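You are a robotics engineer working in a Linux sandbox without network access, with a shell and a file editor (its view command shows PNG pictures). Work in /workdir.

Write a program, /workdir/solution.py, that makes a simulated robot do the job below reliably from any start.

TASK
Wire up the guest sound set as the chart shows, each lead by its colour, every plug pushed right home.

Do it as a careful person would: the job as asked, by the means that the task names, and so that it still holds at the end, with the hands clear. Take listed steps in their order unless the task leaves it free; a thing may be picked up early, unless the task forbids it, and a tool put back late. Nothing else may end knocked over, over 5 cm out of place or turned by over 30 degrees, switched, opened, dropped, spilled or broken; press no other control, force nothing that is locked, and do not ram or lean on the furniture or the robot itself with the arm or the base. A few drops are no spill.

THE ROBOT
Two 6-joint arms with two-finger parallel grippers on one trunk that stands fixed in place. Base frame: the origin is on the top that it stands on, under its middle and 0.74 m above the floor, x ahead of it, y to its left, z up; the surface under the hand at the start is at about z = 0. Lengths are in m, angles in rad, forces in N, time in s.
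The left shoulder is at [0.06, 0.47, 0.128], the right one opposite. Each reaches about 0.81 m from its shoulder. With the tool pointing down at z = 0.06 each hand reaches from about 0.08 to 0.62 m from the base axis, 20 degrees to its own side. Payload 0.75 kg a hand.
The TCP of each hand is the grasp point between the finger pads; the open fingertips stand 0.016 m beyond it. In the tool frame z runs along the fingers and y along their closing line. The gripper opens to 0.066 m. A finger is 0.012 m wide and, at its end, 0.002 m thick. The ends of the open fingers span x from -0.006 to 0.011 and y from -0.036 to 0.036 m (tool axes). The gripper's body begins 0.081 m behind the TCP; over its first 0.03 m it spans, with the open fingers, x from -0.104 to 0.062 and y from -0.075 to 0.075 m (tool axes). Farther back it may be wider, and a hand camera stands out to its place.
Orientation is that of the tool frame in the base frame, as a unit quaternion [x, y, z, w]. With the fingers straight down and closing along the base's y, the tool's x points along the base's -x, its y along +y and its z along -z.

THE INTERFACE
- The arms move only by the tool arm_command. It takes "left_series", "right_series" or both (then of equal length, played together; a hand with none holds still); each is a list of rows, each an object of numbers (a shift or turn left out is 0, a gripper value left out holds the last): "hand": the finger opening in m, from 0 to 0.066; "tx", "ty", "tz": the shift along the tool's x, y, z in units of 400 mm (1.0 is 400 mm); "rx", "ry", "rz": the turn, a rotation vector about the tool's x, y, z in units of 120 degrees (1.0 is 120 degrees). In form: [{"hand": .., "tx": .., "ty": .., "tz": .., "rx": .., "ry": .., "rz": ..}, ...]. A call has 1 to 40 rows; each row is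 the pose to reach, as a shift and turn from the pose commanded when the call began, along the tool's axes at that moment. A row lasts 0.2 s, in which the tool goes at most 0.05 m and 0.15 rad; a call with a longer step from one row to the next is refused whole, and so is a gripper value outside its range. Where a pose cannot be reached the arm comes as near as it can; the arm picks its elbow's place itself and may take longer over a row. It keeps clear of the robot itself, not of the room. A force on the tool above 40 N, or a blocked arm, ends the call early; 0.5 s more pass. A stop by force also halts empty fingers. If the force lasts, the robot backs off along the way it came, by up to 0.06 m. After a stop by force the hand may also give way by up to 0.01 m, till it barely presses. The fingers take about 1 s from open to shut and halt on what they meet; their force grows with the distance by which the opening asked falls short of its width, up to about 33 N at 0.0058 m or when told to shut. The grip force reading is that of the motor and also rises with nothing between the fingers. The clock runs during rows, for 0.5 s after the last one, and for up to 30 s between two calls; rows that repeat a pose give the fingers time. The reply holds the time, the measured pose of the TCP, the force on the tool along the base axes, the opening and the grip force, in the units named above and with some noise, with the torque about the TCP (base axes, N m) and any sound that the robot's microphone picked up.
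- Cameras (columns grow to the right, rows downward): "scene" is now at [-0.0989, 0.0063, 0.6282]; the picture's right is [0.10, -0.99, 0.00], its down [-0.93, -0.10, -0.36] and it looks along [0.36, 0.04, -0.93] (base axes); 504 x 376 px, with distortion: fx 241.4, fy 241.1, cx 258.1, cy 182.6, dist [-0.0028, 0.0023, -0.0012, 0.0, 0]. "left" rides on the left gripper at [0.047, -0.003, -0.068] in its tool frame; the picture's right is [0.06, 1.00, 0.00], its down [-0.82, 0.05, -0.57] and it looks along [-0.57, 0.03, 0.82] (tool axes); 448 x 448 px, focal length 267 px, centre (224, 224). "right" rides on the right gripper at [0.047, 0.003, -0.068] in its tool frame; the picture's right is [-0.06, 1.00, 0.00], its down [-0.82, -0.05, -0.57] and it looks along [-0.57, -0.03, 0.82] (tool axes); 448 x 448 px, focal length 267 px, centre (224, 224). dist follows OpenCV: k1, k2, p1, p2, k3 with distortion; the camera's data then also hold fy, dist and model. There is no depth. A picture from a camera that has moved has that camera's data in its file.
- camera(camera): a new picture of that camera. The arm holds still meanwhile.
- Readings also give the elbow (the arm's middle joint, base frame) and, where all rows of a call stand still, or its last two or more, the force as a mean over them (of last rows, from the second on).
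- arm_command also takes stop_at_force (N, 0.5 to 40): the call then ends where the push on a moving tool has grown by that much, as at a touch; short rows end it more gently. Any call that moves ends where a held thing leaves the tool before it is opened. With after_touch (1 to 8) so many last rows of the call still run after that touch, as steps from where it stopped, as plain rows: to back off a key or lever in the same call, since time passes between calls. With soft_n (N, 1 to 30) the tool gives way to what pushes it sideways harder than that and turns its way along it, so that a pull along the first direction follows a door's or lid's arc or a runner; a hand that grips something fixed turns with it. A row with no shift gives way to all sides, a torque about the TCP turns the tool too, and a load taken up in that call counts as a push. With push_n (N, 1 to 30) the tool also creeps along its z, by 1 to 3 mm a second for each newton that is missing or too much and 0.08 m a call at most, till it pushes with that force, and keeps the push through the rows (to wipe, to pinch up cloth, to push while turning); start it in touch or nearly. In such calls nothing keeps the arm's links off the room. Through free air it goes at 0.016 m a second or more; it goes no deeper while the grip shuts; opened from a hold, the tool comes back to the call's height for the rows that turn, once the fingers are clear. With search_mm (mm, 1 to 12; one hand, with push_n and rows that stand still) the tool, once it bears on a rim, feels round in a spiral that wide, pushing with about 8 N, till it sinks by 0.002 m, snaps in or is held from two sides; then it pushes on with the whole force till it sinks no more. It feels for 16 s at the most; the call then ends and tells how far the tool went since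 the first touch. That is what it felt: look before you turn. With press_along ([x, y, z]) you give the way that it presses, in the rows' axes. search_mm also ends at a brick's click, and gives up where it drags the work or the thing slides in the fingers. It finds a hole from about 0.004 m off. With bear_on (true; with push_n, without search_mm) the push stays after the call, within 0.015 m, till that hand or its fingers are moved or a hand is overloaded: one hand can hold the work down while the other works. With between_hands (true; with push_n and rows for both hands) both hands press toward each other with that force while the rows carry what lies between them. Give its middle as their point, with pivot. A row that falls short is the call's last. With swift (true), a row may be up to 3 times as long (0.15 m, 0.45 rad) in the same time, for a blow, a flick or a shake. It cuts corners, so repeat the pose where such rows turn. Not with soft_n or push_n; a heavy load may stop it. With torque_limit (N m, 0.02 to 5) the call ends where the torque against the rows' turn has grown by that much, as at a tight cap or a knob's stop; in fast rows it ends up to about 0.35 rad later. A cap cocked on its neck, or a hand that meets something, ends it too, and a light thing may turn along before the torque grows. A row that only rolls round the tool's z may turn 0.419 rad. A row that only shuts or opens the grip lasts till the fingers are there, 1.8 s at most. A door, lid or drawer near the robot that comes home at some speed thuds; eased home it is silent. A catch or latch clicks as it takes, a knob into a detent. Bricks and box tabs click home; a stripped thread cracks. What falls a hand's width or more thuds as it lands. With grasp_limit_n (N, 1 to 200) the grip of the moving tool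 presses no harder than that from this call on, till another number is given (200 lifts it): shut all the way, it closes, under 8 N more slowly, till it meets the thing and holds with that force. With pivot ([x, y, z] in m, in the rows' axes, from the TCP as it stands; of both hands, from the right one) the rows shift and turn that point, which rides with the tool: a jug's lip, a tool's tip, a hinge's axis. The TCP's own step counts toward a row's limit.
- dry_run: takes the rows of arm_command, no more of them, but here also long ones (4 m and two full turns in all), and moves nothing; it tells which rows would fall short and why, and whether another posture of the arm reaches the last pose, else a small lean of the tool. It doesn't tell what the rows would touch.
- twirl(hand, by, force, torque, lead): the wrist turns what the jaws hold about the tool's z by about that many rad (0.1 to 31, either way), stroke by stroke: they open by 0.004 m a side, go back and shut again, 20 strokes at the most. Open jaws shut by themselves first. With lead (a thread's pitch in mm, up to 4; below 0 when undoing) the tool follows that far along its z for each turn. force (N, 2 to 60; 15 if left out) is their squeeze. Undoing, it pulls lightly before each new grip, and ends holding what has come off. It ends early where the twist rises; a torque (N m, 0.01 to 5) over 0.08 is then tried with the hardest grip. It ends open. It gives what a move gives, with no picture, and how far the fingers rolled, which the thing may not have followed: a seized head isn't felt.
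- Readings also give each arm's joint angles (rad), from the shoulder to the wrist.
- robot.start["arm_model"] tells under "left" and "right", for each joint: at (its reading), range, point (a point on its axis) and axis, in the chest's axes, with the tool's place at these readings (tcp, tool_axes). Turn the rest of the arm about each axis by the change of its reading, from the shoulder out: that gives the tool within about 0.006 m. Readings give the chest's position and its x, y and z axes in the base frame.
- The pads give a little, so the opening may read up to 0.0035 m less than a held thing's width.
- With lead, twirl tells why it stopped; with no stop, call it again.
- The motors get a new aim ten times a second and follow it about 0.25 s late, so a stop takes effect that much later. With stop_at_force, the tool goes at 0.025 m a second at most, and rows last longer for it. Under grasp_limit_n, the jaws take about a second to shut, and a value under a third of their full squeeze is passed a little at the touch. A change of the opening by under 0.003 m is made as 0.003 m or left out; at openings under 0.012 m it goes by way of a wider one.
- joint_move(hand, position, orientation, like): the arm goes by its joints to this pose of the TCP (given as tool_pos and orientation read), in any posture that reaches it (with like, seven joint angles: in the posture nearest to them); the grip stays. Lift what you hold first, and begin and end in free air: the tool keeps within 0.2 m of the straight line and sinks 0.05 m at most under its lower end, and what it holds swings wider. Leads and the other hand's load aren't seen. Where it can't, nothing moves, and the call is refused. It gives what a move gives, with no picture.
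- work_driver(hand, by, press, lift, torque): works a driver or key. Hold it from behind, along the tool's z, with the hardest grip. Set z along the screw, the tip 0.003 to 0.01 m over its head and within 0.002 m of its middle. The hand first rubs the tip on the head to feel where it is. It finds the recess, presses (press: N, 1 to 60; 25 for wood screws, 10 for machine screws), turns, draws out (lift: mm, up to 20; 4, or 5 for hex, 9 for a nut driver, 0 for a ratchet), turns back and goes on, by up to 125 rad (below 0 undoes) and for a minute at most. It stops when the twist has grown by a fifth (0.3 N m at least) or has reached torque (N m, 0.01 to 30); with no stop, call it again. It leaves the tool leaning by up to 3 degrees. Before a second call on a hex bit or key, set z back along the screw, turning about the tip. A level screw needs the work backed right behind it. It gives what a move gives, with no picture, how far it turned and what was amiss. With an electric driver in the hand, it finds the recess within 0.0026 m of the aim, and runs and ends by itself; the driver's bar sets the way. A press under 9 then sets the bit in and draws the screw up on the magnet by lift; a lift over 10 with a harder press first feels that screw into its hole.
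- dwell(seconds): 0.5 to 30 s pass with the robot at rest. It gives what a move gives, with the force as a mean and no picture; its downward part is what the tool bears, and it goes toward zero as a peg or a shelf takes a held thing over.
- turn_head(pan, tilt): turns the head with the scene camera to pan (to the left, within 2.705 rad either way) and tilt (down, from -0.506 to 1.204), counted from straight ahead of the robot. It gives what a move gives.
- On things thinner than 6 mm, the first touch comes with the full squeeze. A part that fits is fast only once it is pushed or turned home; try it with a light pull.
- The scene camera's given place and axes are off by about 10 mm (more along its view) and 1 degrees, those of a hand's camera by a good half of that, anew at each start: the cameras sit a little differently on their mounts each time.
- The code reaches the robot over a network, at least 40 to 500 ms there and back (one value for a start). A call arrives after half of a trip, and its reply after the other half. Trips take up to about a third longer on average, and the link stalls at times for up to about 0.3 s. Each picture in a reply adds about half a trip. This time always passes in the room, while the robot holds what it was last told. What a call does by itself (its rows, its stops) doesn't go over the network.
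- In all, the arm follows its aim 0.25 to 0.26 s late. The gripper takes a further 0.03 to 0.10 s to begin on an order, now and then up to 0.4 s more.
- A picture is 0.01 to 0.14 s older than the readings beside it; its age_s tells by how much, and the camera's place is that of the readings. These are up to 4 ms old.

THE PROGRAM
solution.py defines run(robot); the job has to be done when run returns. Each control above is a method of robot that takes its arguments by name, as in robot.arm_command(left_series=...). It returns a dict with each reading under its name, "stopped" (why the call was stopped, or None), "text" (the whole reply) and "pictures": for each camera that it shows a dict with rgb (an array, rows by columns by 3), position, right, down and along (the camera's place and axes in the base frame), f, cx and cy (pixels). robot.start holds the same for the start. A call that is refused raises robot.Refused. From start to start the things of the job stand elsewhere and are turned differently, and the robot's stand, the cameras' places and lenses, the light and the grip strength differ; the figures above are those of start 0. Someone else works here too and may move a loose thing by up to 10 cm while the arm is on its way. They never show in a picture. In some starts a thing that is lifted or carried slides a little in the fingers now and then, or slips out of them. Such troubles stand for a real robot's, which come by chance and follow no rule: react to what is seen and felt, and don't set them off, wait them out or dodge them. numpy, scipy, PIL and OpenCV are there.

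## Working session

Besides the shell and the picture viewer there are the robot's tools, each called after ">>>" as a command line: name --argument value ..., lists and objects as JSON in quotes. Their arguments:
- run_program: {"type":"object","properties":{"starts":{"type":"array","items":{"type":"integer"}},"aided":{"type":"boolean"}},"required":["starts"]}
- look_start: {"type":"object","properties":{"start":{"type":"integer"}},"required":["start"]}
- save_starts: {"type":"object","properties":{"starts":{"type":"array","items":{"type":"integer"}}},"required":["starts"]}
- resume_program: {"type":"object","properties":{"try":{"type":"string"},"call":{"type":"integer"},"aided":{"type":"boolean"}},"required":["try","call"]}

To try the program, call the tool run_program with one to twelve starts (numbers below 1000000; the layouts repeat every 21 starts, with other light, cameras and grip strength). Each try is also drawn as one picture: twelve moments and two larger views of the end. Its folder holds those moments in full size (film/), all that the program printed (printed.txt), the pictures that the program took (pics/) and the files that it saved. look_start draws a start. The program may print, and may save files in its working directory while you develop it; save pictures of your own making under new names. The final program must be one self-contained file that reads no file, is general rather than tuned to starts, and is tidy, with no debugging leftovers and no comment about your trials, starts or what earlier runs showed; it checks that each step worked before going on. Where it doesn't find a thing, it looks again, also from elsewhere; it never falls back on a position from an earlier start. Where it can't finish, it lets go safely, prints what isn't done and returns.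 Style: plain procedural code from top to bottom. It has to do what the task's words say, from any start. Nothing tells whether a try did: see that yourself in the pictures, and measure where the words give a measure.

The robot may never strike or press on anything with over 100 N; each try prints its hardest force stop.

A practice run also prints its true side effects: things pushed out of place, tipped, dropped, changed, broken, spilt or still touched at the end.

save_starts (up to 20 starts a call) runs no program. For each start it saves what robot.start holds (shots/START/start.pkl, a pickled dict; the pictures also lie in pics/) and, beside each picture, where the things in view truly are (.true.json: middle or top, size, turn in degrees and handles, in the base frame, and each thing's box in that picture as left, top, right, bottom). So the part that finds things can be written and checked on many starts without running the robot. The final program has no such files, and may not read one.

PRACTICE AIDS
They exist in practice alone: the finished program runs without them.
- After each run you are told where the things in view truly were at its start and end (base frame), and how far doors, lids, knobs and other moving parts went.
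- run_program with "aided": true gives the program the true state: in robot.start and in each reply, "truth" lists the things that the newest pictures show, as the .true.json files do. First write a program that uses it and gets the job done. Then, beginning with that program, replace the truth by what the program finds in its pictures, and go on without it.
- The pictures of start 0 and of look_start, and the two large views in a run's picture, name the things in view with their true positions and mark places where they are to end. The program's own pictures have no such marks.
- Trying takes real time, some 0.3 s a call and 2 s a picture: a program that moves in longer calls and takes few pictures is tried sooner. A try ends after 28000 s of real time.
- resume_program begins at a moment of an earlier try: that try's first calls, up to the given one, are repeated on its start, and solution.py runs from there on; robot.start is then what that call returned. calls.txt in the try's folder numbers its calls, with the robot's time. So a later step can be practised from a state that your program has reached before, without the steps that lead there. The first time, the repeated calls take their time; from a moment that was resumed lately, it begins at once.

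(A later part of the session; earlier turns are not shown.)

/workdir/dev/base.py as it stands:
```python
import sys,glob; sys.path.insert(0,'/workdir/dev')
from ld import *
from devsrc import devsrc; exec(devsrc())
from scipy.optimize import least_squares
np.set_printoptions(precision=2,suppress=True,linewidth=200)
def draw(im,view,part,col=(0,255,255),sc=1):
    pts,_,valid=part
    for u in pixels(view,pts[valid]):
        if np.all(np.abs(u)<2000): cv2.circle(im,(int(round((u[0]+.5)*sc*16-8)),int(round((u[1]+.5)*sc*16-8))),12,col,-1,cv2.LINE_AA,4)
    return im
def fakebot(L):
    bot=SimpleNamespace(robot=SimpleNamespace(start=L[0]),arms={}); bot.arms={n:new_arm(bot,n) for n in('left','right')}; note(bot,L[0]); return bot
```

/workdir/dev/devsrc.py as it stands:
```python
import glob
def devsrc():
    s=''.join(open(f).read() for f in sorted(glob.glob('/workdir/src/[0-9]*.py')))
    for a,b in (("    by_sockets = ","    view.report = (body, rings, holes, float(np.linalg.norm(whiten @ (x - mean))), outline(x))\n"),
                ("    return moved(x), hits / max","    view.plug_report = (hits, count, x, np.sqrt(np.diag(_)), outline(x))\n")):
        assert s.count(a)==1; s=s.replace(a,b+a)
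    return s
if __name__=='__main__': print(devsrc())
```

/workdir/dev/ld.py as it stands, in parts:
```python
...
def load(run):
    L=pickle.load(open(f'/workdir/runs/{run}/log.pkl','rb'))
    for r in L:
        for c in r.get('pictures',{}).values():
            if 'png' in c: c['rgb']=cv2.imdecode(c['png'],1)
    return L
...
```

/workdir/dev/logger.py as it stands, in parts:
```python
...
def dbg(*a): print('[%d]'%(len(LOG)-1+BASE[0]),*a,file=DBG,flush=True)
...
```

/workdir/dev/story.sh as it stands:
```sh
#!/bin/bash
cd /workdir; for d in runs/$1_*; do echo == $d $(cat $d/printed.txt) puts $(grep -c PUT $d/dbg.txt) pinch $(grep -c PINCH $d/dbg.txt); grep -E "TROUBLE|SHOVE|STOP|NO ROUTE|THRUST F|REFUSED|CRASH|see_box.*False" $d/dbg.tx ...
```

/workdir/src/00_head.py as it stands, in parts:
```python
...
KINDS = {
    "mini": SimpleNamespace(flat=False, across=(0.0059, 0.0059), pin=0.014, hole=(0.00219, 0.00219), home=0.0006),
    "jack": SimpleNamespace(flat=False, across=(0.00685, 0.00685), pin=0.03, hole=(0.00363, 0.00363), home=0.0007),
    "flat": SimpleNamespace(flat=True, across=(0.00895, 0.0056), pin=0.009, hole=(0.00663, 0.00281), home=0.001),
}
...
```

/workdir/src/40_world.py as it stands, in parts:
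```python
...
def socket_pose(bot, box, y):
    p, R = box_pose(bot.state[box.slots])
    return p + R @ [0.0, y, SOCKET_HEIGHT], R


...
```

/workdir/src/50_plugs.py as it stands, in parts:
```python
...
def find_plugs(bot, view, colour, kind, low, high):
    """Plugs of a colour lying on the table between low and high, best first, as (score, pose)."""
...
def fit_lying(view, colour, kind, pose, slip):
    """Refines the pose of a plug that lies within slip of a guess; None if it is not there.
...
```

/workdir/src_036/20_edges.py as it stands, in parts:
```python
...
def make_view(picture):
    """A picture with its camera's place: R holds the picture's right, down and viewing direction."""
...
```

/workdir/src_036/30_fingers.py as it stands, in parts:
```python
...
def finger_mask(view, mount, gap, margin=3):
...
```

```bash
cd /workdir && dev/story.sh 038 | cut -c1-110 | head -70; grep -E "CONNECT|SEEK|PUT|HELD" runs/038_start7009/dbg.txt | sed -n 13,40p | cut -c1-110
```

```text
== runs/038_start7009 Not done: the purple plug is not home in the audio interface's USB socket. puts 6 pinch 
[210] STOP stopped in row 2 (left hand): the arm was blocked; the commanded pose is now the measured one
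[211]   THRUST False
[472] see_box headphone amp False ((23, 68), (1, 14), (0, 0)) 5.8 [ 325.8 -181.5    0.3]
[474] see_box headphone amp False ((28, 71), (2, 12), (0, 0)) 2.7 [ 325.8 -181.5    0.3]
[514] TROUBLE in connect the purple plug cannot be taken squarely
[534] NO ROUTE
[534] NO ROUTE
[534] TROUBLE in seek no loose purple plug is to be seen
[548] TROUBLE in grab no loose purple plug lies where one was seen
[619] TROUBLE in grab no loose purple plug lies where one was seen
[634] TROUBLE in grab no loose purple plug lies where one was seen
[649] TROUBLE in grab no loose purple plug lies where one was seen
[680] TROUBLE in grab no loose purple plug lies where one was seen
[695] TROUBLE in grab no loose purple plug lies where one was seen
[710] TROUBLE in grab no loose purple plug lies where one was seen
[741] TROUBLE in grab no loose purple plug lies where one was seen
[756] TROUBLE in grab no loose purple plug lies where one was seen
[771] TROUBLE in grab no loose purple plug lies where one was seen
[802] TROUBLE in grab no loose purple plug lies where one was seen
[817] TROUBLE in grab no loose purple plug lies where one was seen
[832] TROUBLE in grab no loose purple plug lies where one was seen
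== runs/038_start7072 puts 6 pinch 0
[131]   THRUST False
[132] see_box jingle player False ((22, 24), (0, 4), (0, 0)) 1.4 [320.7 336.8  -0. ]
[250] TROUBLE in grab the yellow plug is not in the fingers
[502] see_box headphone amp False ((13, 71), (0, 14), (0, 0)) 2.2 [ 324.5 -180.9    0.8]
[504] see_box headphone amp False ((23, 56), (3, 14), (0, 0)) 2.7 [ 324.5 -180.9    0.8]
== runs/038_start7112 puts 2 pinch 2
[478] TROUBLE in close_on the fingers missed the purple plug
[495] TROUBLE in close_on the fingers missed the purple plug
== runs/038_start7162 puts 1 pinch 0
== runs/038_start7231 puts 1 pinch 0
[236] TROUBLE in grab the yellow plug is not in the fingers
[321] see_box field recorder False ((42, 58), (0, 3), (0, 0)) 1.7 [ 426.2 -309.2   -1.2]
== runs/038_start7274 puts 0 pinch 0
== runs/038_start7318 puts 0 pinch 0
== runs/038_start7382 puts 1 pinch 0
== runs/038_start7426 puts 0 pinch 0
[423]   THRUST False
[424] see_box audio interface False ((13, 17), (3, 3), (0, 0)) 0.8 [328.9   6.4   0.5]
== runs/038_start7491 puts 1 pinch 0
== runs/038_start7535 puts 0 pinch 0
== runs/038_start7599 puts 0 pinch 0
[135]   THRUST False
[136] see_box jingle player False ((28, 32), (0, 2), (0, 0)) 1.1 [326.1 342.6  -0.4]
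[140] SHOVE
[270] CONNECT purple field recorder
[275] SEEK purple field recorder [ 277.1 -157.6    3.5] h90 p1
[284]   HELD st -16.8 dep 3.2 tilt 15.5 yaw 0.5 roll 0.4 gap 16.9 True
[310] CONNECT blue headphone amp
[314] SEEK blue headphone amp [208.9 -43.    4.5] h96 p1
[324]   HELD st -19.4 dep 5.0 tilt 12.4 yaw 0.0 roll 0.0 gap 12.4 True
[355] CONNECT blue audio interface
[361] SEEK blue audio interface [170.2 -74.3   3.2] h92 p-1
[369]   HELD st -17.7 dep 5.4 tilt 13.4 yaw -0.3 roll 0.0 gap 12.6 True
[397] CONNECT purple audio interface
[403] SEEK purple audio interface [ 251.4 -183.8    8.3] h15 p6
[410]   HELD st -19.2 dep -0.8 tilt 6.5 yaw -0.0 roll 0.0 gap 17.4 False
[414] PUT DOWN [ 223.2 -153.1    7.7]
[420] SEEK purple audio interface [ 229.7 -153.9    4.3] h-3 p2
[428]   HELD st -17.8 dep 3.7 tilt 16.9 yaw 0.0 roll 0.0 gap 17.4 False
[432] PUT DOWN [ 163.7 -123.4    6.7]
[438] SEEK purple audio interface [ 169.9 -124.3   -3. ] h-8 p-2
[446]   HELD st -19.4 dep -0.9 tilt 6.5 yaw -0.0 roll 0.0 gap 17.4 False
[450] PUT DOWN [225.1 -65.7   5.9]
[456] SEEK purple audio interface [201.1 -88.4   6.7] h10 p0
[463]   HELD st -52.8 dep 4.0 tilt 18.6 yaw 0.0 roll 0.0 gap 4.6 False
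[467] PUT DOWN [202.4  21.7   9.3]
[482] SEEK purple audio interface [181.7 -16.9   8.5] h3 p2
[490]   HELD st -17.5 dep 3.1 tilt 20.2 yaw 0.0 roll 0.0 gap 17.4 False
[494] PUT DOWN [150.9 -47.2   6.7]
[501] SEEK purple audio interface [159.5 -42.3   4.6] h42 p-0
[510]   HELD st -50.7 dep 1.1 tilt 18.8 yaw 0.0 roll 0.0 gap 3.1 False
[514] PUT DOWN [ 174.  -216.3    7.4]
```

```bash
cd /workdir && python3 dev/show.py 038_start7009 5 0.7 275 314 319 324 328 359 361 367 369 371 399 401 403 420 438 456 482 501 523 548
```

```text
(no output)
```

View /workdir/view/m.png

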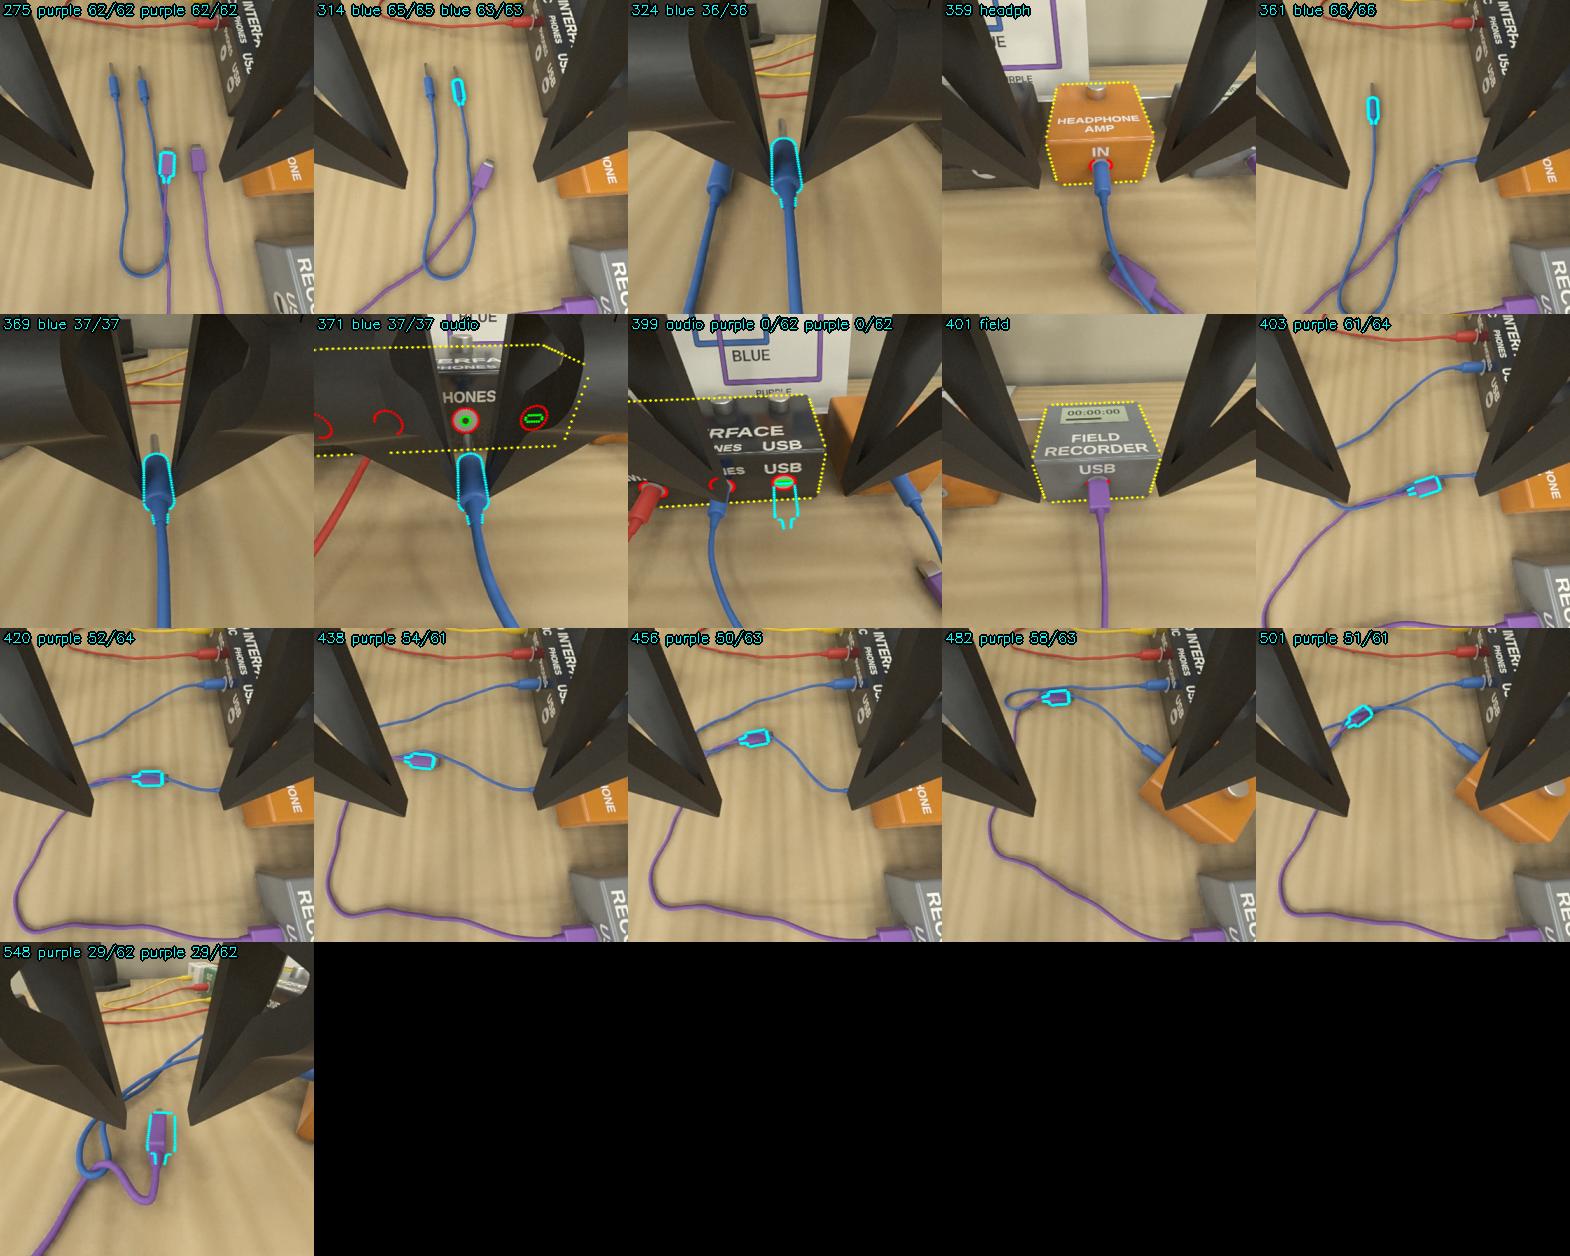

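View /workdir/runs/038_start7009/film.png

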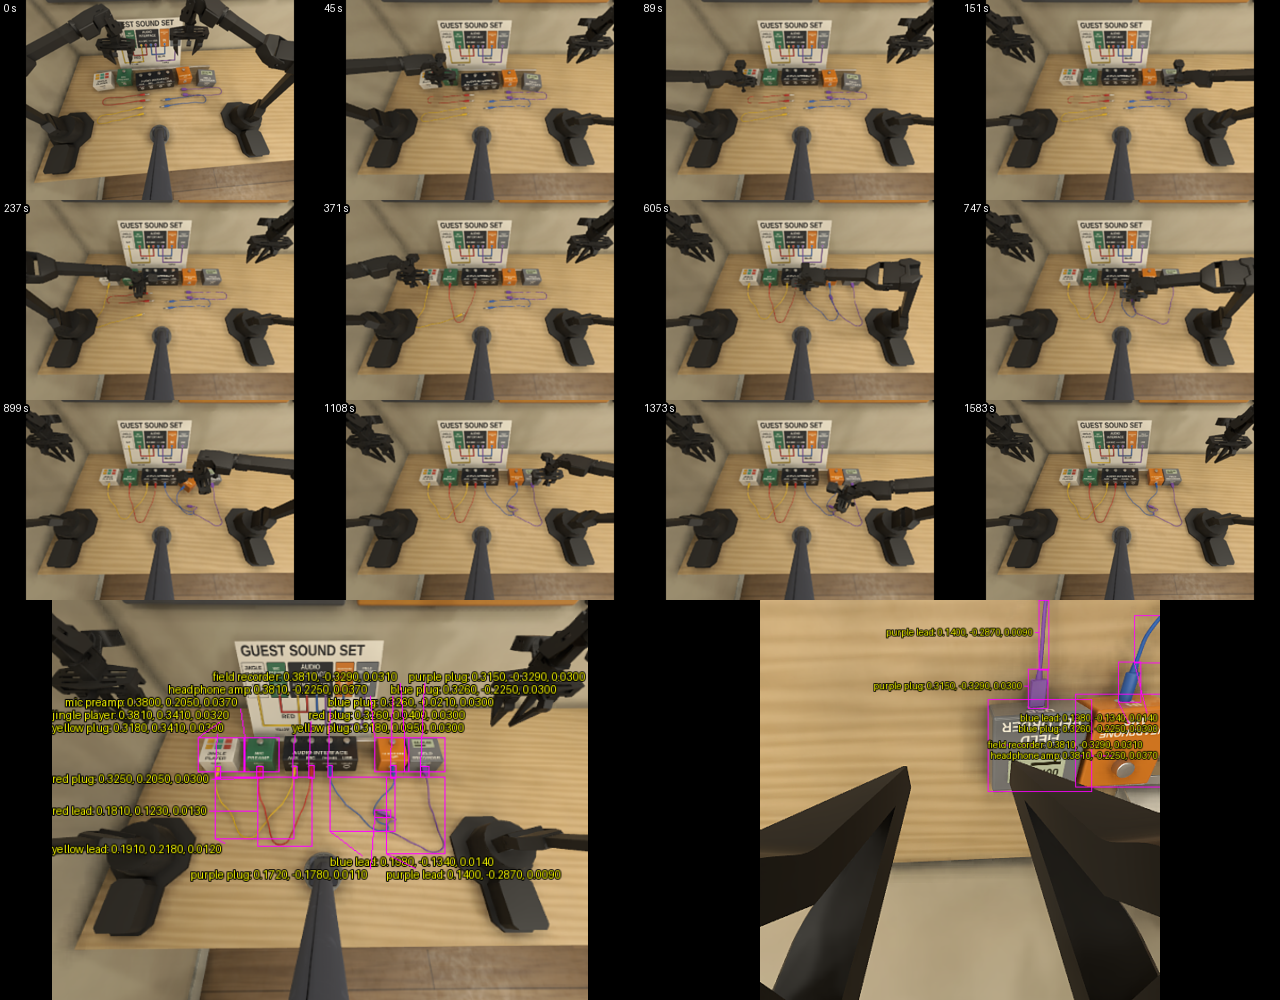

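```bash
cd /workdir && cat > /tmp/ev2.py <<'E'
exec(open('/workdir/dev/base.py').read())
import re,os
KOF={'yellow':'mini','red':'jack','blue':'jack','purple':'flat'}
for d in sys.argv[1:]:
    run=os.path.basename(d); T=open(d+'/dbg.txt').read(); L={r.get('n'):r for r in load(run)}; lay=int(run.split('start')[1])%21
    for I,box,O,sg in (('red','mic preamp','yellow',1),('blue','headphone amp','purple',-1)):
        m=re.search(r'\[(\d+)\] SEEK %s %s \[([^\]]*)\]'%(I,box),T); n=int(m[1]); ip=np.array(m[2].split(),float)
        r=L[n]; (cam,pc),=r['pictures'].items(); v=make_view(pc); V=r['view']; v.p,v.R,v.wood=V['p'],V['R'],V['wood']; bot=r['bot']; arm=bot.arms[cam]; v.hidden=finger_mask(v,arm.mount,arm.gap)
        s=socket_pose(bot,bot.boxes[box],0)[0]; k=KINDS[KOF[O]]
        f=[fit_lying(v,O,k,p,.003) for sc,p in find_plugs(bot,v,O,k,(0,v.p[1]-.3),(s[0],v.p[1]+.3)) if sc>.65]; f=[x for x in f if x]
        grabs=len(re.findall('SEEK %s audio'%O,T)); gi=len(re.findall('SEEK %s'%I,T))
        rel=lambda p:'%4.0f %4.0f'%((s[0]-p[0])*1e3,(p[1]-s[1])*sg*1e3)
        print('%2d'%lay,O[0],run.ljust(14),'I',rel(ip/1e3),' O',rel(f[0][0]-.015*f[0][1][:,0]) if f else '   -    -',' grabs O',grabs,'I',gi,flush=True)
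E
timeout 570 python3 /tmp/ev2.py runs/038_* runs/036_* runs/034_* runs/033_* 2>&1 | sort -k2,2 -k1,1n
```

```text
 0 p 033_start504   I   58  -97  O  196  -42  grabs O 1 I 2
 0 p 036_start5019  I   58 -100  O  198  -46  grabs O 1 I 2
 1 p 033_start1009  I   50  -39  O    -    -  grabs O 2 I 2
 1 p 034_start2437  I   49  -37  O    -    -  grabs O 1 I 2
 1 p 036_start5041  I   51  -36  O    -    -  grabs O 1 I 2
 1 p 038_start7162  I   51  -39  O  227  -98  grabs O 1 I 2
 2 p 034_start1514  I   52 -159  O  197  -74  grabs O 1 I 2
 2 p 036_start5084  I   46 -159  O  192  -77  grabs O 1 I 2
 3 p 034_start2019  I  114 -195  O  198  -88  grabs O 1 I 2
 3 p 036_start5127  I  109 -197  O  196  -93  grabs O 1 I 2
 4 p 033_start403   I   26 -131  O  168  -13  grabs O 2 I 3
 4 p 036_start5149  I   20 -129  O  170  -23  grabs O 1 I 3
 5 p 033_start908   I   87 -156  O  232 -129  grabs O 1 I 2
 5 p 036_start5192  I   88 -157  O    -    -  grabs O 1 I 2
 6 p 034_start1413  I   66  -47  O  219  -93  grabs O 1 I 2
 6 p 036_start5235  I   63  -47  O  217  -89  grabs O 3 I 5
 7 p 034_start1918  I   35 -119  O  199  -54  grabs O 1 I 2
 7 p 036_start5278  I   34 -119  O  198  -55  grabs O 1 I 2
 7 p 038_start7231  I   37 -118  O  200  -55  grabs O 1 I 2
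 8 p 033_start302   I   66  -89  O  225 -141  grabs O 1 I 2
 8 p 038_start7274  I   69  -90  O  228 -141  grabs O 1 I 2
 9 p 033_start807   I   41  -75  O    -    -  grabs O 1 I 2
 9 p 036_start5343  I   44  -76  O    -    -  grabs O 1 I 2
10 p 034_start1312  I   79 -116  O  205 -151  grabs O 1 I 2
10 p 038_start7318  I   77 -114  O  202 -151  grabs O 1 I 2
11 p 034_start1817  I   90 -162  O    -    -  grabs O 1 I 2
11 p 038_start7382  I   87 -160  O    -    -  grabs O 1 I 2
12 p 033_start201   I   52  -27  O  232 -117  grabs O 1 I 2
12 p 034_start2322  I   53  -27  O  233 -119  grabs O 1 I 2
12 p 036_start5451  I   54  -29  O  237 -117  grabs O 1 I 2
13 p 033_start706   I   35 -123  O    -    -  grabs O 1 I 2
13 p 038_start7426  I   34 -122  O  223 -101  grabs O 1 I 2
14 p 033_start1211  I   94  -75  O  237 -104  grabs O 4 I 8
14 p 034_start2219  I   97  -78  O    -    -  grabs O 1 I 8
14 p 036_start5537  I   98  -78  O    -    -  grabs O 5 I 3
14 p 038_start7112  I  100  -73  O    -    -  grabs O 6 I 3
15 p 034_start1716  I   89 -137  O  201  -60  grabs O 1 I 2
15 p 038_start7491  I   89 -137  O    -    -  grabs O 1 I 2
16 p 033_start100   I  120 -135  O   89   14  grabs O 6 I 2
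16 p 034_start2221  I  118 -136  O   88   15  grabs O 3 I 2
16 p 036_start5602  I  119 -135  O   90   12  grabs O 23 I 2
16 p 038_start7009  I  117 -137  O   88   10  grabs O 19 I 2
16 p 038_start7072  I  120 -135  O   89   12  grabs O 6 I 2
17 p 033_start605   I   77 -132  O  218  -48  grabs O 1 I 2
17 p 038_start7535  I   76 -132  O    -    -  grabs O 1 I 2
18 p 033_start1110  I   85 -126  O  172  -29  grabs O 1 I 2
18 p 038_start7599  I   84 -126  O  168  -31  grabs O 1 I 2
19 p 034_start1615  I   74 -107  O  233 -121  grabs O 2 I 2
 0 y 033_start504   I   51  -89  O  183 -127  grabs O 2 I 2
 0 y 036_start5019  I   45  -91  O  210 -220  grabs O 1 I 2
 1 y 033_start1009  I   45  -38  O  167   29  grabs O 1 I 4
 1 y 034_start2437  I   48  -38  O  152   54  grabs O 5 I 2
 1 y 036_start5041  I   46  -36  O  151   52  grabs O 1 I 2
 1 y 038_start7162  I   44  -36  O  150   56  grabs O 1 I 3
 2 y 034_start1514  I   16 -111  O  172 -135  grabs O 1 I 3
 2 y 036_start5084  I   20 -113  O  176 -133  grabs O 2 I 2
 3 y 034_start2019  I   61 -113  O  239 -169  grabs O 1 I 2
 3 y 036_start5127  I   62 -116  O  243 -178  grabs O 1 I 2
 4 y 033_start403   I   66  -94  O    -    -  grabs O 1 I 2
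 4 y 036_start5149  I   64  -95  O  233 -128  grabs O 1 I 2
 5 y 033_start908   I   70  -59  O  142  -15  grabs O 2 I 2
 5 y 036_start5192  I   69  -60  O  140  -17  grabs O 8 I 2
 6 y 034_start1413  I   34 -135  O  140 -171  grabs O 2 I 3
 6 y 036_start5235  I   36 -134  O  144 -176  grabs O 1 I 2
 7 y 034_start1918  I   58  -88  O  239 -157  grabs O 1 I 2
 7 y 036_start5278  I   55  -88  O    -    -  grabs O 1 I 2
 7 y 038_start7231  I   56  -87  O  236 -156  grabs O 2 I 2
 8 y 033_start302   I   73  -74  O  207 -103  grabs O 1 I 2
 8 y 038_start7274  I   71  -74  O  205 -102  grabs O 1 I 2
 9 y 033_start807   I   82  -95  O    -    -  grabs O 1 I 2
 9 y 036_start5343  I   76  -98  O  202  -54  grabs O 1 I 2
10 y 034_start1312  I   58 -112  O  247 -155  grabs O 1 I 2
10 y 038_start7318  I   62 -110  O    -    -  grabs O 1 I 2
11 y 034_start1817  I   71 -137  O    -    -  grabs O 2 I 2
11 y 038_start7382  I   72 -135  O  230 -109  grabs O 2 I 2
12 y 033_start201   I   36 -167  O  196 -102  grabs O 1 I 2
12 y 034_start2322  I   42 -171  O  201 -104  grabs O 1 I 2
12 y 036_start5451  I   36 -169  O  197  -82  grabs O 1 I 2
13 y 033_start706   I   65 -111  O    -    -  grabs O 1 I 2
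13 y 038_start7426  I   63 -110  O    -    -  grabs O 1 I 2
14 y 033_start1211  I   66 -119  O  191 -121  grabs O 2 I 2
14 y 034_start2219  I   69 -118  O  194 -123  grabs O 2 I 2
14 y 036_start5537  I   67 -119  O  192 -126  grabs O 2 I 2
14 y 038_start7112  I   70 -116  O  193  -72  grabs O 1 I 2
15 y 034_start1716  I   69  -50  O  224  -66  grabs O 1 I 2
15 y 038_start7491  I   68  -50  O    -    -  grabs O 2 I 2
16 y 033_start100   I   69 -131  O  205  -79  grabs O 1 I 2
16 y 034_start2221  I   70 -130  O  203 -107  grabs O 1 I 2
16 y 036_start5602  I   71 -129  O  207  -80  grabs O 1 I 2
16 y 038_start7009  I   69 -131  O  204  -78  grabs O 1 I 2
16 y 038_start7072  I   69 -131  O  205  -77  grabs O 2 I 2
17 y 033_start605   I   71  -63  O  218 -150  grabs O 1 I 2
17 y 038_start7535  I   73  -62  O  221 -143  grabs O 1 I 2
18 y 033_start1110  I   76 -140  O  179   -6  grabs O 1 I 2
18 y 038_start7599  I   81 -140  O  179    3  grabs O 1 I 2
19 y 034_start1615  I   53 -108  O  174  -18  grabs O 1 I 2
```

```bash
cd /workdir && grep -E "CONNECT|SEEK|PUT|HELD|TROUB|grasp" runs/038_start7112/dbg.txt | awk -F'[][]' '$2>270' | head -60 | cut -c1-110; python3 dev/show.py 038_start7112 1 1
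```

```text
[278] CONNECT purple field recorder
[283] SEEK purple field recorder [109.7  32.    1.2] h98 p1
[283]   grasp firm st -19 gap 24 tilt 15 lean 6 floor 0.3 turn 0 cords 0
[285]   grasp firm st -19 gap 24 tilt 15 lean 6 floor 0.3 turn 0 cords 0
[293]   HELD st -16.9 dep 2.9 tilt 16.9 yaw 0.0 roll 2.3 gap 17.3 True
[318] CONNECT blue headphone amp
[322] SEEK blue headphone amp [ 224.6 -107.3    3.5] h86 p-0
[322]   grasp firm st -19 gap 28 tilt 15 lean 0 floor 0.3 turn 0 cords 0
[324]   grasp MOVE st -19 gap 28 tilt 3 lean 0 floor 5.7 turn 0 cords 607
[329]   HELD st -17.0 dep -5.3 tilt 2.4 yaw 0.0 roll 0.0 gap 13.0 False
[333] PUT DOWN [ 253.  -114.8    9.2]
[338] SEEK blue headphone amp [ 257.9 -113.4    3.4] h79 p-1
[338]   grasp firm st -19 gap 28 tilt 15 lean 0 floor 0.3 turn 0 cords 0
[340]   grasp firm st -19 gap 28 tilt 15 lean 0 floor 0.3 turn 0 cords 74
[346]   HELD st -17.5 dep 6.3 tilt 14.2 yaw 0.6 roll 0.0 gap 12.4 True
[376] CONNECT blue audio interface
[382] SEEK blue audio interface [ 210.6 -121.1    3.7] h102 p-1
[382]   grasp firm st -19 gap 28 tilt 15 lean 0 floor 0.3 turn 0 cords 0
[384]   grasp firm st -19 gap 28 tilt 15 lean 0 floor 0.3 turn 0 cords 0
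[392]   HELD st -17.2 dep 2.8 tilt 14.8 yaw -0.3 roll -0.0 gap 12.7 True
[434] CONNECT purple audio interface
[440] SEEK purple audio interface [ 69.9 -26.2   4.3] h98 p0
[440]   grasp firm st -19 gap 24 tilt 15 lean 18 floor 0.3 turn 0 cords 0
[442]   grasp firm st -19 gap 24 tilt 15 lean 18 floor 0.3 turn 0 cords 0
[450]   HELD PINCH let go False
[457] SEEK purple audio interface [ 72.9 -27.2   4. ] h96 p0
[457]   grasp MOVE st -10 gap 24 tilt 15 lean 18 floor 0.3 turn 0 cords 0
[459]   grasp MOVE st -10 gap 24 tilt 15 lean 18 floor 0.3 turn 0 cords 0
[465]   HELD PINCH let go False
[472] SEEK purple audio interface [ 74.1 -25.4   4.2] h95 p0
[472]   grasp MOVE st -19 gap 24 tilt 3 lean 18 floor 6.0 turn 0 cords 0
[474]   grasp MOVE st -19 gap 24 tilt 3 lean 18 floor 6.0 turn 0 cords 0
[478] TROUBLE in close_on the fingers missed the purple plug
[480] CONNECT purple audio interface
[487] SEEK purple audio interface [ 68.3 -23.2   4.1] h100 p-0
[487]   grasp MOVE st -38 gap 12 tilt 15 lean 18 floor 0.3 turn 0 cords 0
[489]   grasp MOVE st -38 gap 20 tilt 22 lean 18 floor 0.3 turn 0 cords 0
[495] TROUBLE in close_on the fingers missed the purple plug
[497] CONNECT purple audio interface
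[507] SEEK purple audio interface [ 48.4 -26.5   4.3] h107 p-2
[507]   grasp MOVE st -54 gap 12 tilt 22 lean -18 floor 0.3 turn 0 cords 0
[510]   grasp MOVE st -54 gap 20 tilt 22 lean 0 floor 0.3 turn 0 cords 0
[517]   HELD st -52.1 dep 2.3 tilt 22.4 yaw -0.0 roll 0.0 gap 3.2 False
[521] PUT DOWN [120.5 -50.3   5.6]
[528] SEEK purple audio interface [119.7 -25.    3. ] h79 p0
[528]   grasp firm st -19 gap 32 tilt 15 lean 0 floor 0.3 turn 0 cords 0
[530]   grasp firm st -19 gap 32 tilt 15 lean 0 floor 0.3 turn 0 cords 0
[536]   HELD st -18.1 dep 4.3 tilt 15.5 yaw -0.1 roll 0.4 gap 17.0 True
[559] CONNECT yellow jingle player
[562] CONNECT red mic preamp
[564] CONNECT red audio interface
[566] CONNECT yellow audio interface
[568] CONNECT purple field recorder
[571] CONNECT blue headphone amp
[573] CONNECT blue audio interface
[575] CONNECT purple audio interface
[(4, ''), (6, ''), (8, ''), (10, 'mic pr'), (12, 'audio'), (14, 'jingle'), (31, 'mic pr'), (48, 'audio'), (61, 'jingle'), (64, ''), (66, 'headph'), (68, 'field'), (83, 'headph'), (95, 'field'), (98, 'jingle yellow 0/66 yellow 0/66'), (100, 'yellow 65/65 yellow 64/64'), (102, 'yellow 66/66'), (104, 'yellow 64/64'), (109, 'yellow 37/37'), (111, 'yellow 35/37 jingle'), (113, 'yellow 37/37 jingle'), (115, 'yellow 37/37 jingle'), (117, 'yellow 38/38 jingle'), (136, 'jingle yellow 65/65'), (138, 'mic pr red 0/63 red 0/65'), (140, 'red 65/65 red 67/67'), (142, 'red 66/66'), (144, 'red 63/63'), (150, 'red 35/35'), (152, 'red 34/34 mic pr'), (154, 'red 35/35 mic pr'), (156, 'red 34/34 mic pr'), (158, 'red 35/35 mic pr'), (182, 'mic pr red 63/63'), (184, 'audio red 0/65 red 0/65'), (186, 'mic pr'), (188, 'red 66/66'), (190, 'red 64/64'), (192, 'red 64/64'), (197, 'red 36/36'), (199, 'red 35/35 audio'), (201, 'red 36/36 audio'),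 (203, 'red 36/36 audio'), (205, 'red 36/36 audio'), (227, 'audio red 63/63'), (229, 'audio yellow 0/66 yellow 0/66'), (231, 'jingle'), (233, 'yellow 44/44'), (235, 'yellow 67/67'), (237, 'yellow 64/64'), (242, 'yellow 37/37'), (244, 'yellow 33/36 audio'), (246, 'yellow 34/37 audio'), (248, 'yellow 34/36 audio'), (250, 'yellow 33/37 audio'), (252, 'yellow 33/37 audio'), (254, 'yellow 32/36 audio'), (256, 'yellow 34/37 audio'), (259, 'yellow 34/37 audio'), (261, 'yellow 34/36 audio'), (278, 'audio yellow 65/65'), (281, 'field purple 0/62 purple 0/62'), (283, 'purple 54/59 purple 59/59'), (285, 'purple 60/60'), (287, 'purple 43/43'), (293, 'purple 40/40'), (296, 'purple 41/41 field'), (298, 'purple 40/41 field'), (300, 'purple 39/41 field'), (302, 'purple 39/41 field'), (304, 'purple 39/41 field'), (318, 'field purple 62/62'), (320, 'headph blue 2/66 blue 0/66'), (322, 'blue 64/66 blue 62/66'), (324, 'blue 64/66'), (326, 'blue 64/65'), (336, 'field'), (338, 'blue 65/65 blue 65/65'), (340, 'blue 66/66'), (342, 'blue 65/65'), (346, 'blue 35/35'), (348, 'blue 35/35 headph'), (350, 'blue 35/35 headph'), (352, 'blue 35/35 headph'), (354, 'blue 35/35 headph'), (376, 'headph blue 66/66'), (378, 'audio blue 0/66 blue 0/66'), (380, 'headph'), (382, 'blue 65/65'), (384, 'blue 66/66'), (386, 'blue 64/64'), (392, 'blue 40/40'), (395, 'blue 37/37 audio'), (397, 'blue 38/38 audio'), (399, 'blue 38/38 audio'), (401, 'blue 38/38 audio'), (403, 'blue 38/38 audio'), (405, 'blue 38/38 audio'), (408, 'blue 38/38 audio'), (410, 'blue 38/38 audio'), (412, 'blue 38/38 audio'), (414, 'blue 38/38 audio'), (434, 'audio blue 66/66'), (436, 'audio purple 0/62 purple 0/62'), (438, 'field'), (440, 'purple 28/28'), (442, 'purple 50/61'), (444, 'purple 40/54'), (453, 'field'), (455, 'headph'), (457, 'purple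 31/31'), (459, 'purple 54/61'), (461, 'purple 46/61'), (468, 'field'), (470, 'headph'), (472, 'purple 32/32'), (474, 'purple 59/61'), (476, 'purple 51/61'), (483, 'audio purple 0/62 purple 0/62'), (485, 'field'), (487, 'purple 33/33'), (489, 'purple 33/45'), (491, 'purple 43/54'), (500, 'audio purple 0/62 purple 0/62'), (502, 'field'), (504, ''), (507, 'purple 44/44'), (510, 'purple 37/37'), (512, 'purple 58/58'), (524, 'field'), (526, 'headph'), (528, 'purple 61/61'), (530, 'purple 62/62'), (532, 'purple 62/62'), (536, 'purple 37/37'), (538, 'purple 38/38 audio'), (540, 'purple 38/38 audio'), (542, 'purple 38/38 audio'), (544, 'purple 38/38 audio'), (559, 'audio purple 62/62'), (562, 'jingle yellow 65/65'), (564, 'mic pr red 63/63'), (566, 'audio red 63/63'), (568, 'audio yellow 65/65'), (571, 'field purple 62/62'), (573, 'headph blue 66/66'), (575, 'audio blue 66/66'), (577, 'audio purple 62/62'), (579, '')]
```

```bash
cd /workdir && wc -l src/*.py && cat src/90_job.py
```

```text
   63 src/00_head.py
  234 src/10_motion.py
  182 src/20_edges.py
   42 src/30_fingers.py
  101 src/40_world.py
  135 src/50_plugs.py
   57 src/55_scene.py
   56 src/57_chart.py
  126 src/60_room.py
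   98 src/70_boxes.py
  252 src/80_pick.py
  128 src/85_insert.py
   71 src/90_job.py
 1545 total
# ---------------------------------------------------------------- the job

def connect(bot, job):
    """Does whatever one socket still needs, and ends with a look at it."""
    arm = job.arm
    for other in bot.arms.values():
        if other is not arm:
            park(bot, other)
    if arm.mount is None:
        calibrate_hand(bot, arm)
    inspect(bot, arm, job)
    if not is_seated(bot, job.box):
        seat(bot, arm, job.box)
        inspect(bot, arm, job)
    if not job.inside:
        take(bot, arm, job)
        insert(bot, arm, job)
        inspect(bot, arm, job)
    if job.inside and not job.home:
        shove(bot, arm, job)
        inspect(bot, arm, job)
        if job.inside and not job.home:
            # The arm on the socket's own side can push harder.
            job.arm = bot.arms["left" if job.pose[0][1] > 0 else "right"]


def recover(bot, arm):
    """Frees a hand after a failed step: a plug that is partly in stays there, any other is laid on the table."""
    arm.aim = arm.q + np.clip(arm.aim - arm.q, -arm.band, arm.band)
    holding = arm.held is not None and arm.gap > EMPTY_GAP and not arm.job.inside
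    if not (holding and attempt(bot, put_down, arm)):
        attempt(bot, let_go, arm)


def attempt(bot, step, *arguments):
    """Runs a step and tells whether it went through."""
    try:
        step(bot, *arguments)
    except (Trouble, bot.robot.Refused) as trouble:
        bot.trouble = str(trouble)
        return False
    return True


def run(robot):
    bot = new_bot(robot)
    for _ in range(3):
        if attempt(bot, prepare):
            break
        for arm in bot.arms.values():
            recover(bot, arm)
    # The rounds go on till one finds every plug home without having pushed anything.
    for _ in range(5):
        bot.pushed = False
        for job in bot.jobs:
            for _ in range(3):
                if not attempt(bot, connect, job):
                    recover(bot, job.arm)
                elif job.home:
                    break
        if not bot.pushed and all(job.home for job in bot.jobs):
            break
    for arm in bot.arms.values():
        if not attempt(bot, park, arm):
            recover(bot, arm)
            attempt(bot, park, arm)
    if not bot.jobs:
        print("Not done: nothing is wired, since %s." % bot.trouble)
    for job in bot.jobs:
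        if not job.home:
            print("Not done: the %s plug is not home in the %s's %s socket." % (job.colour, job.box.name, job.label))
```

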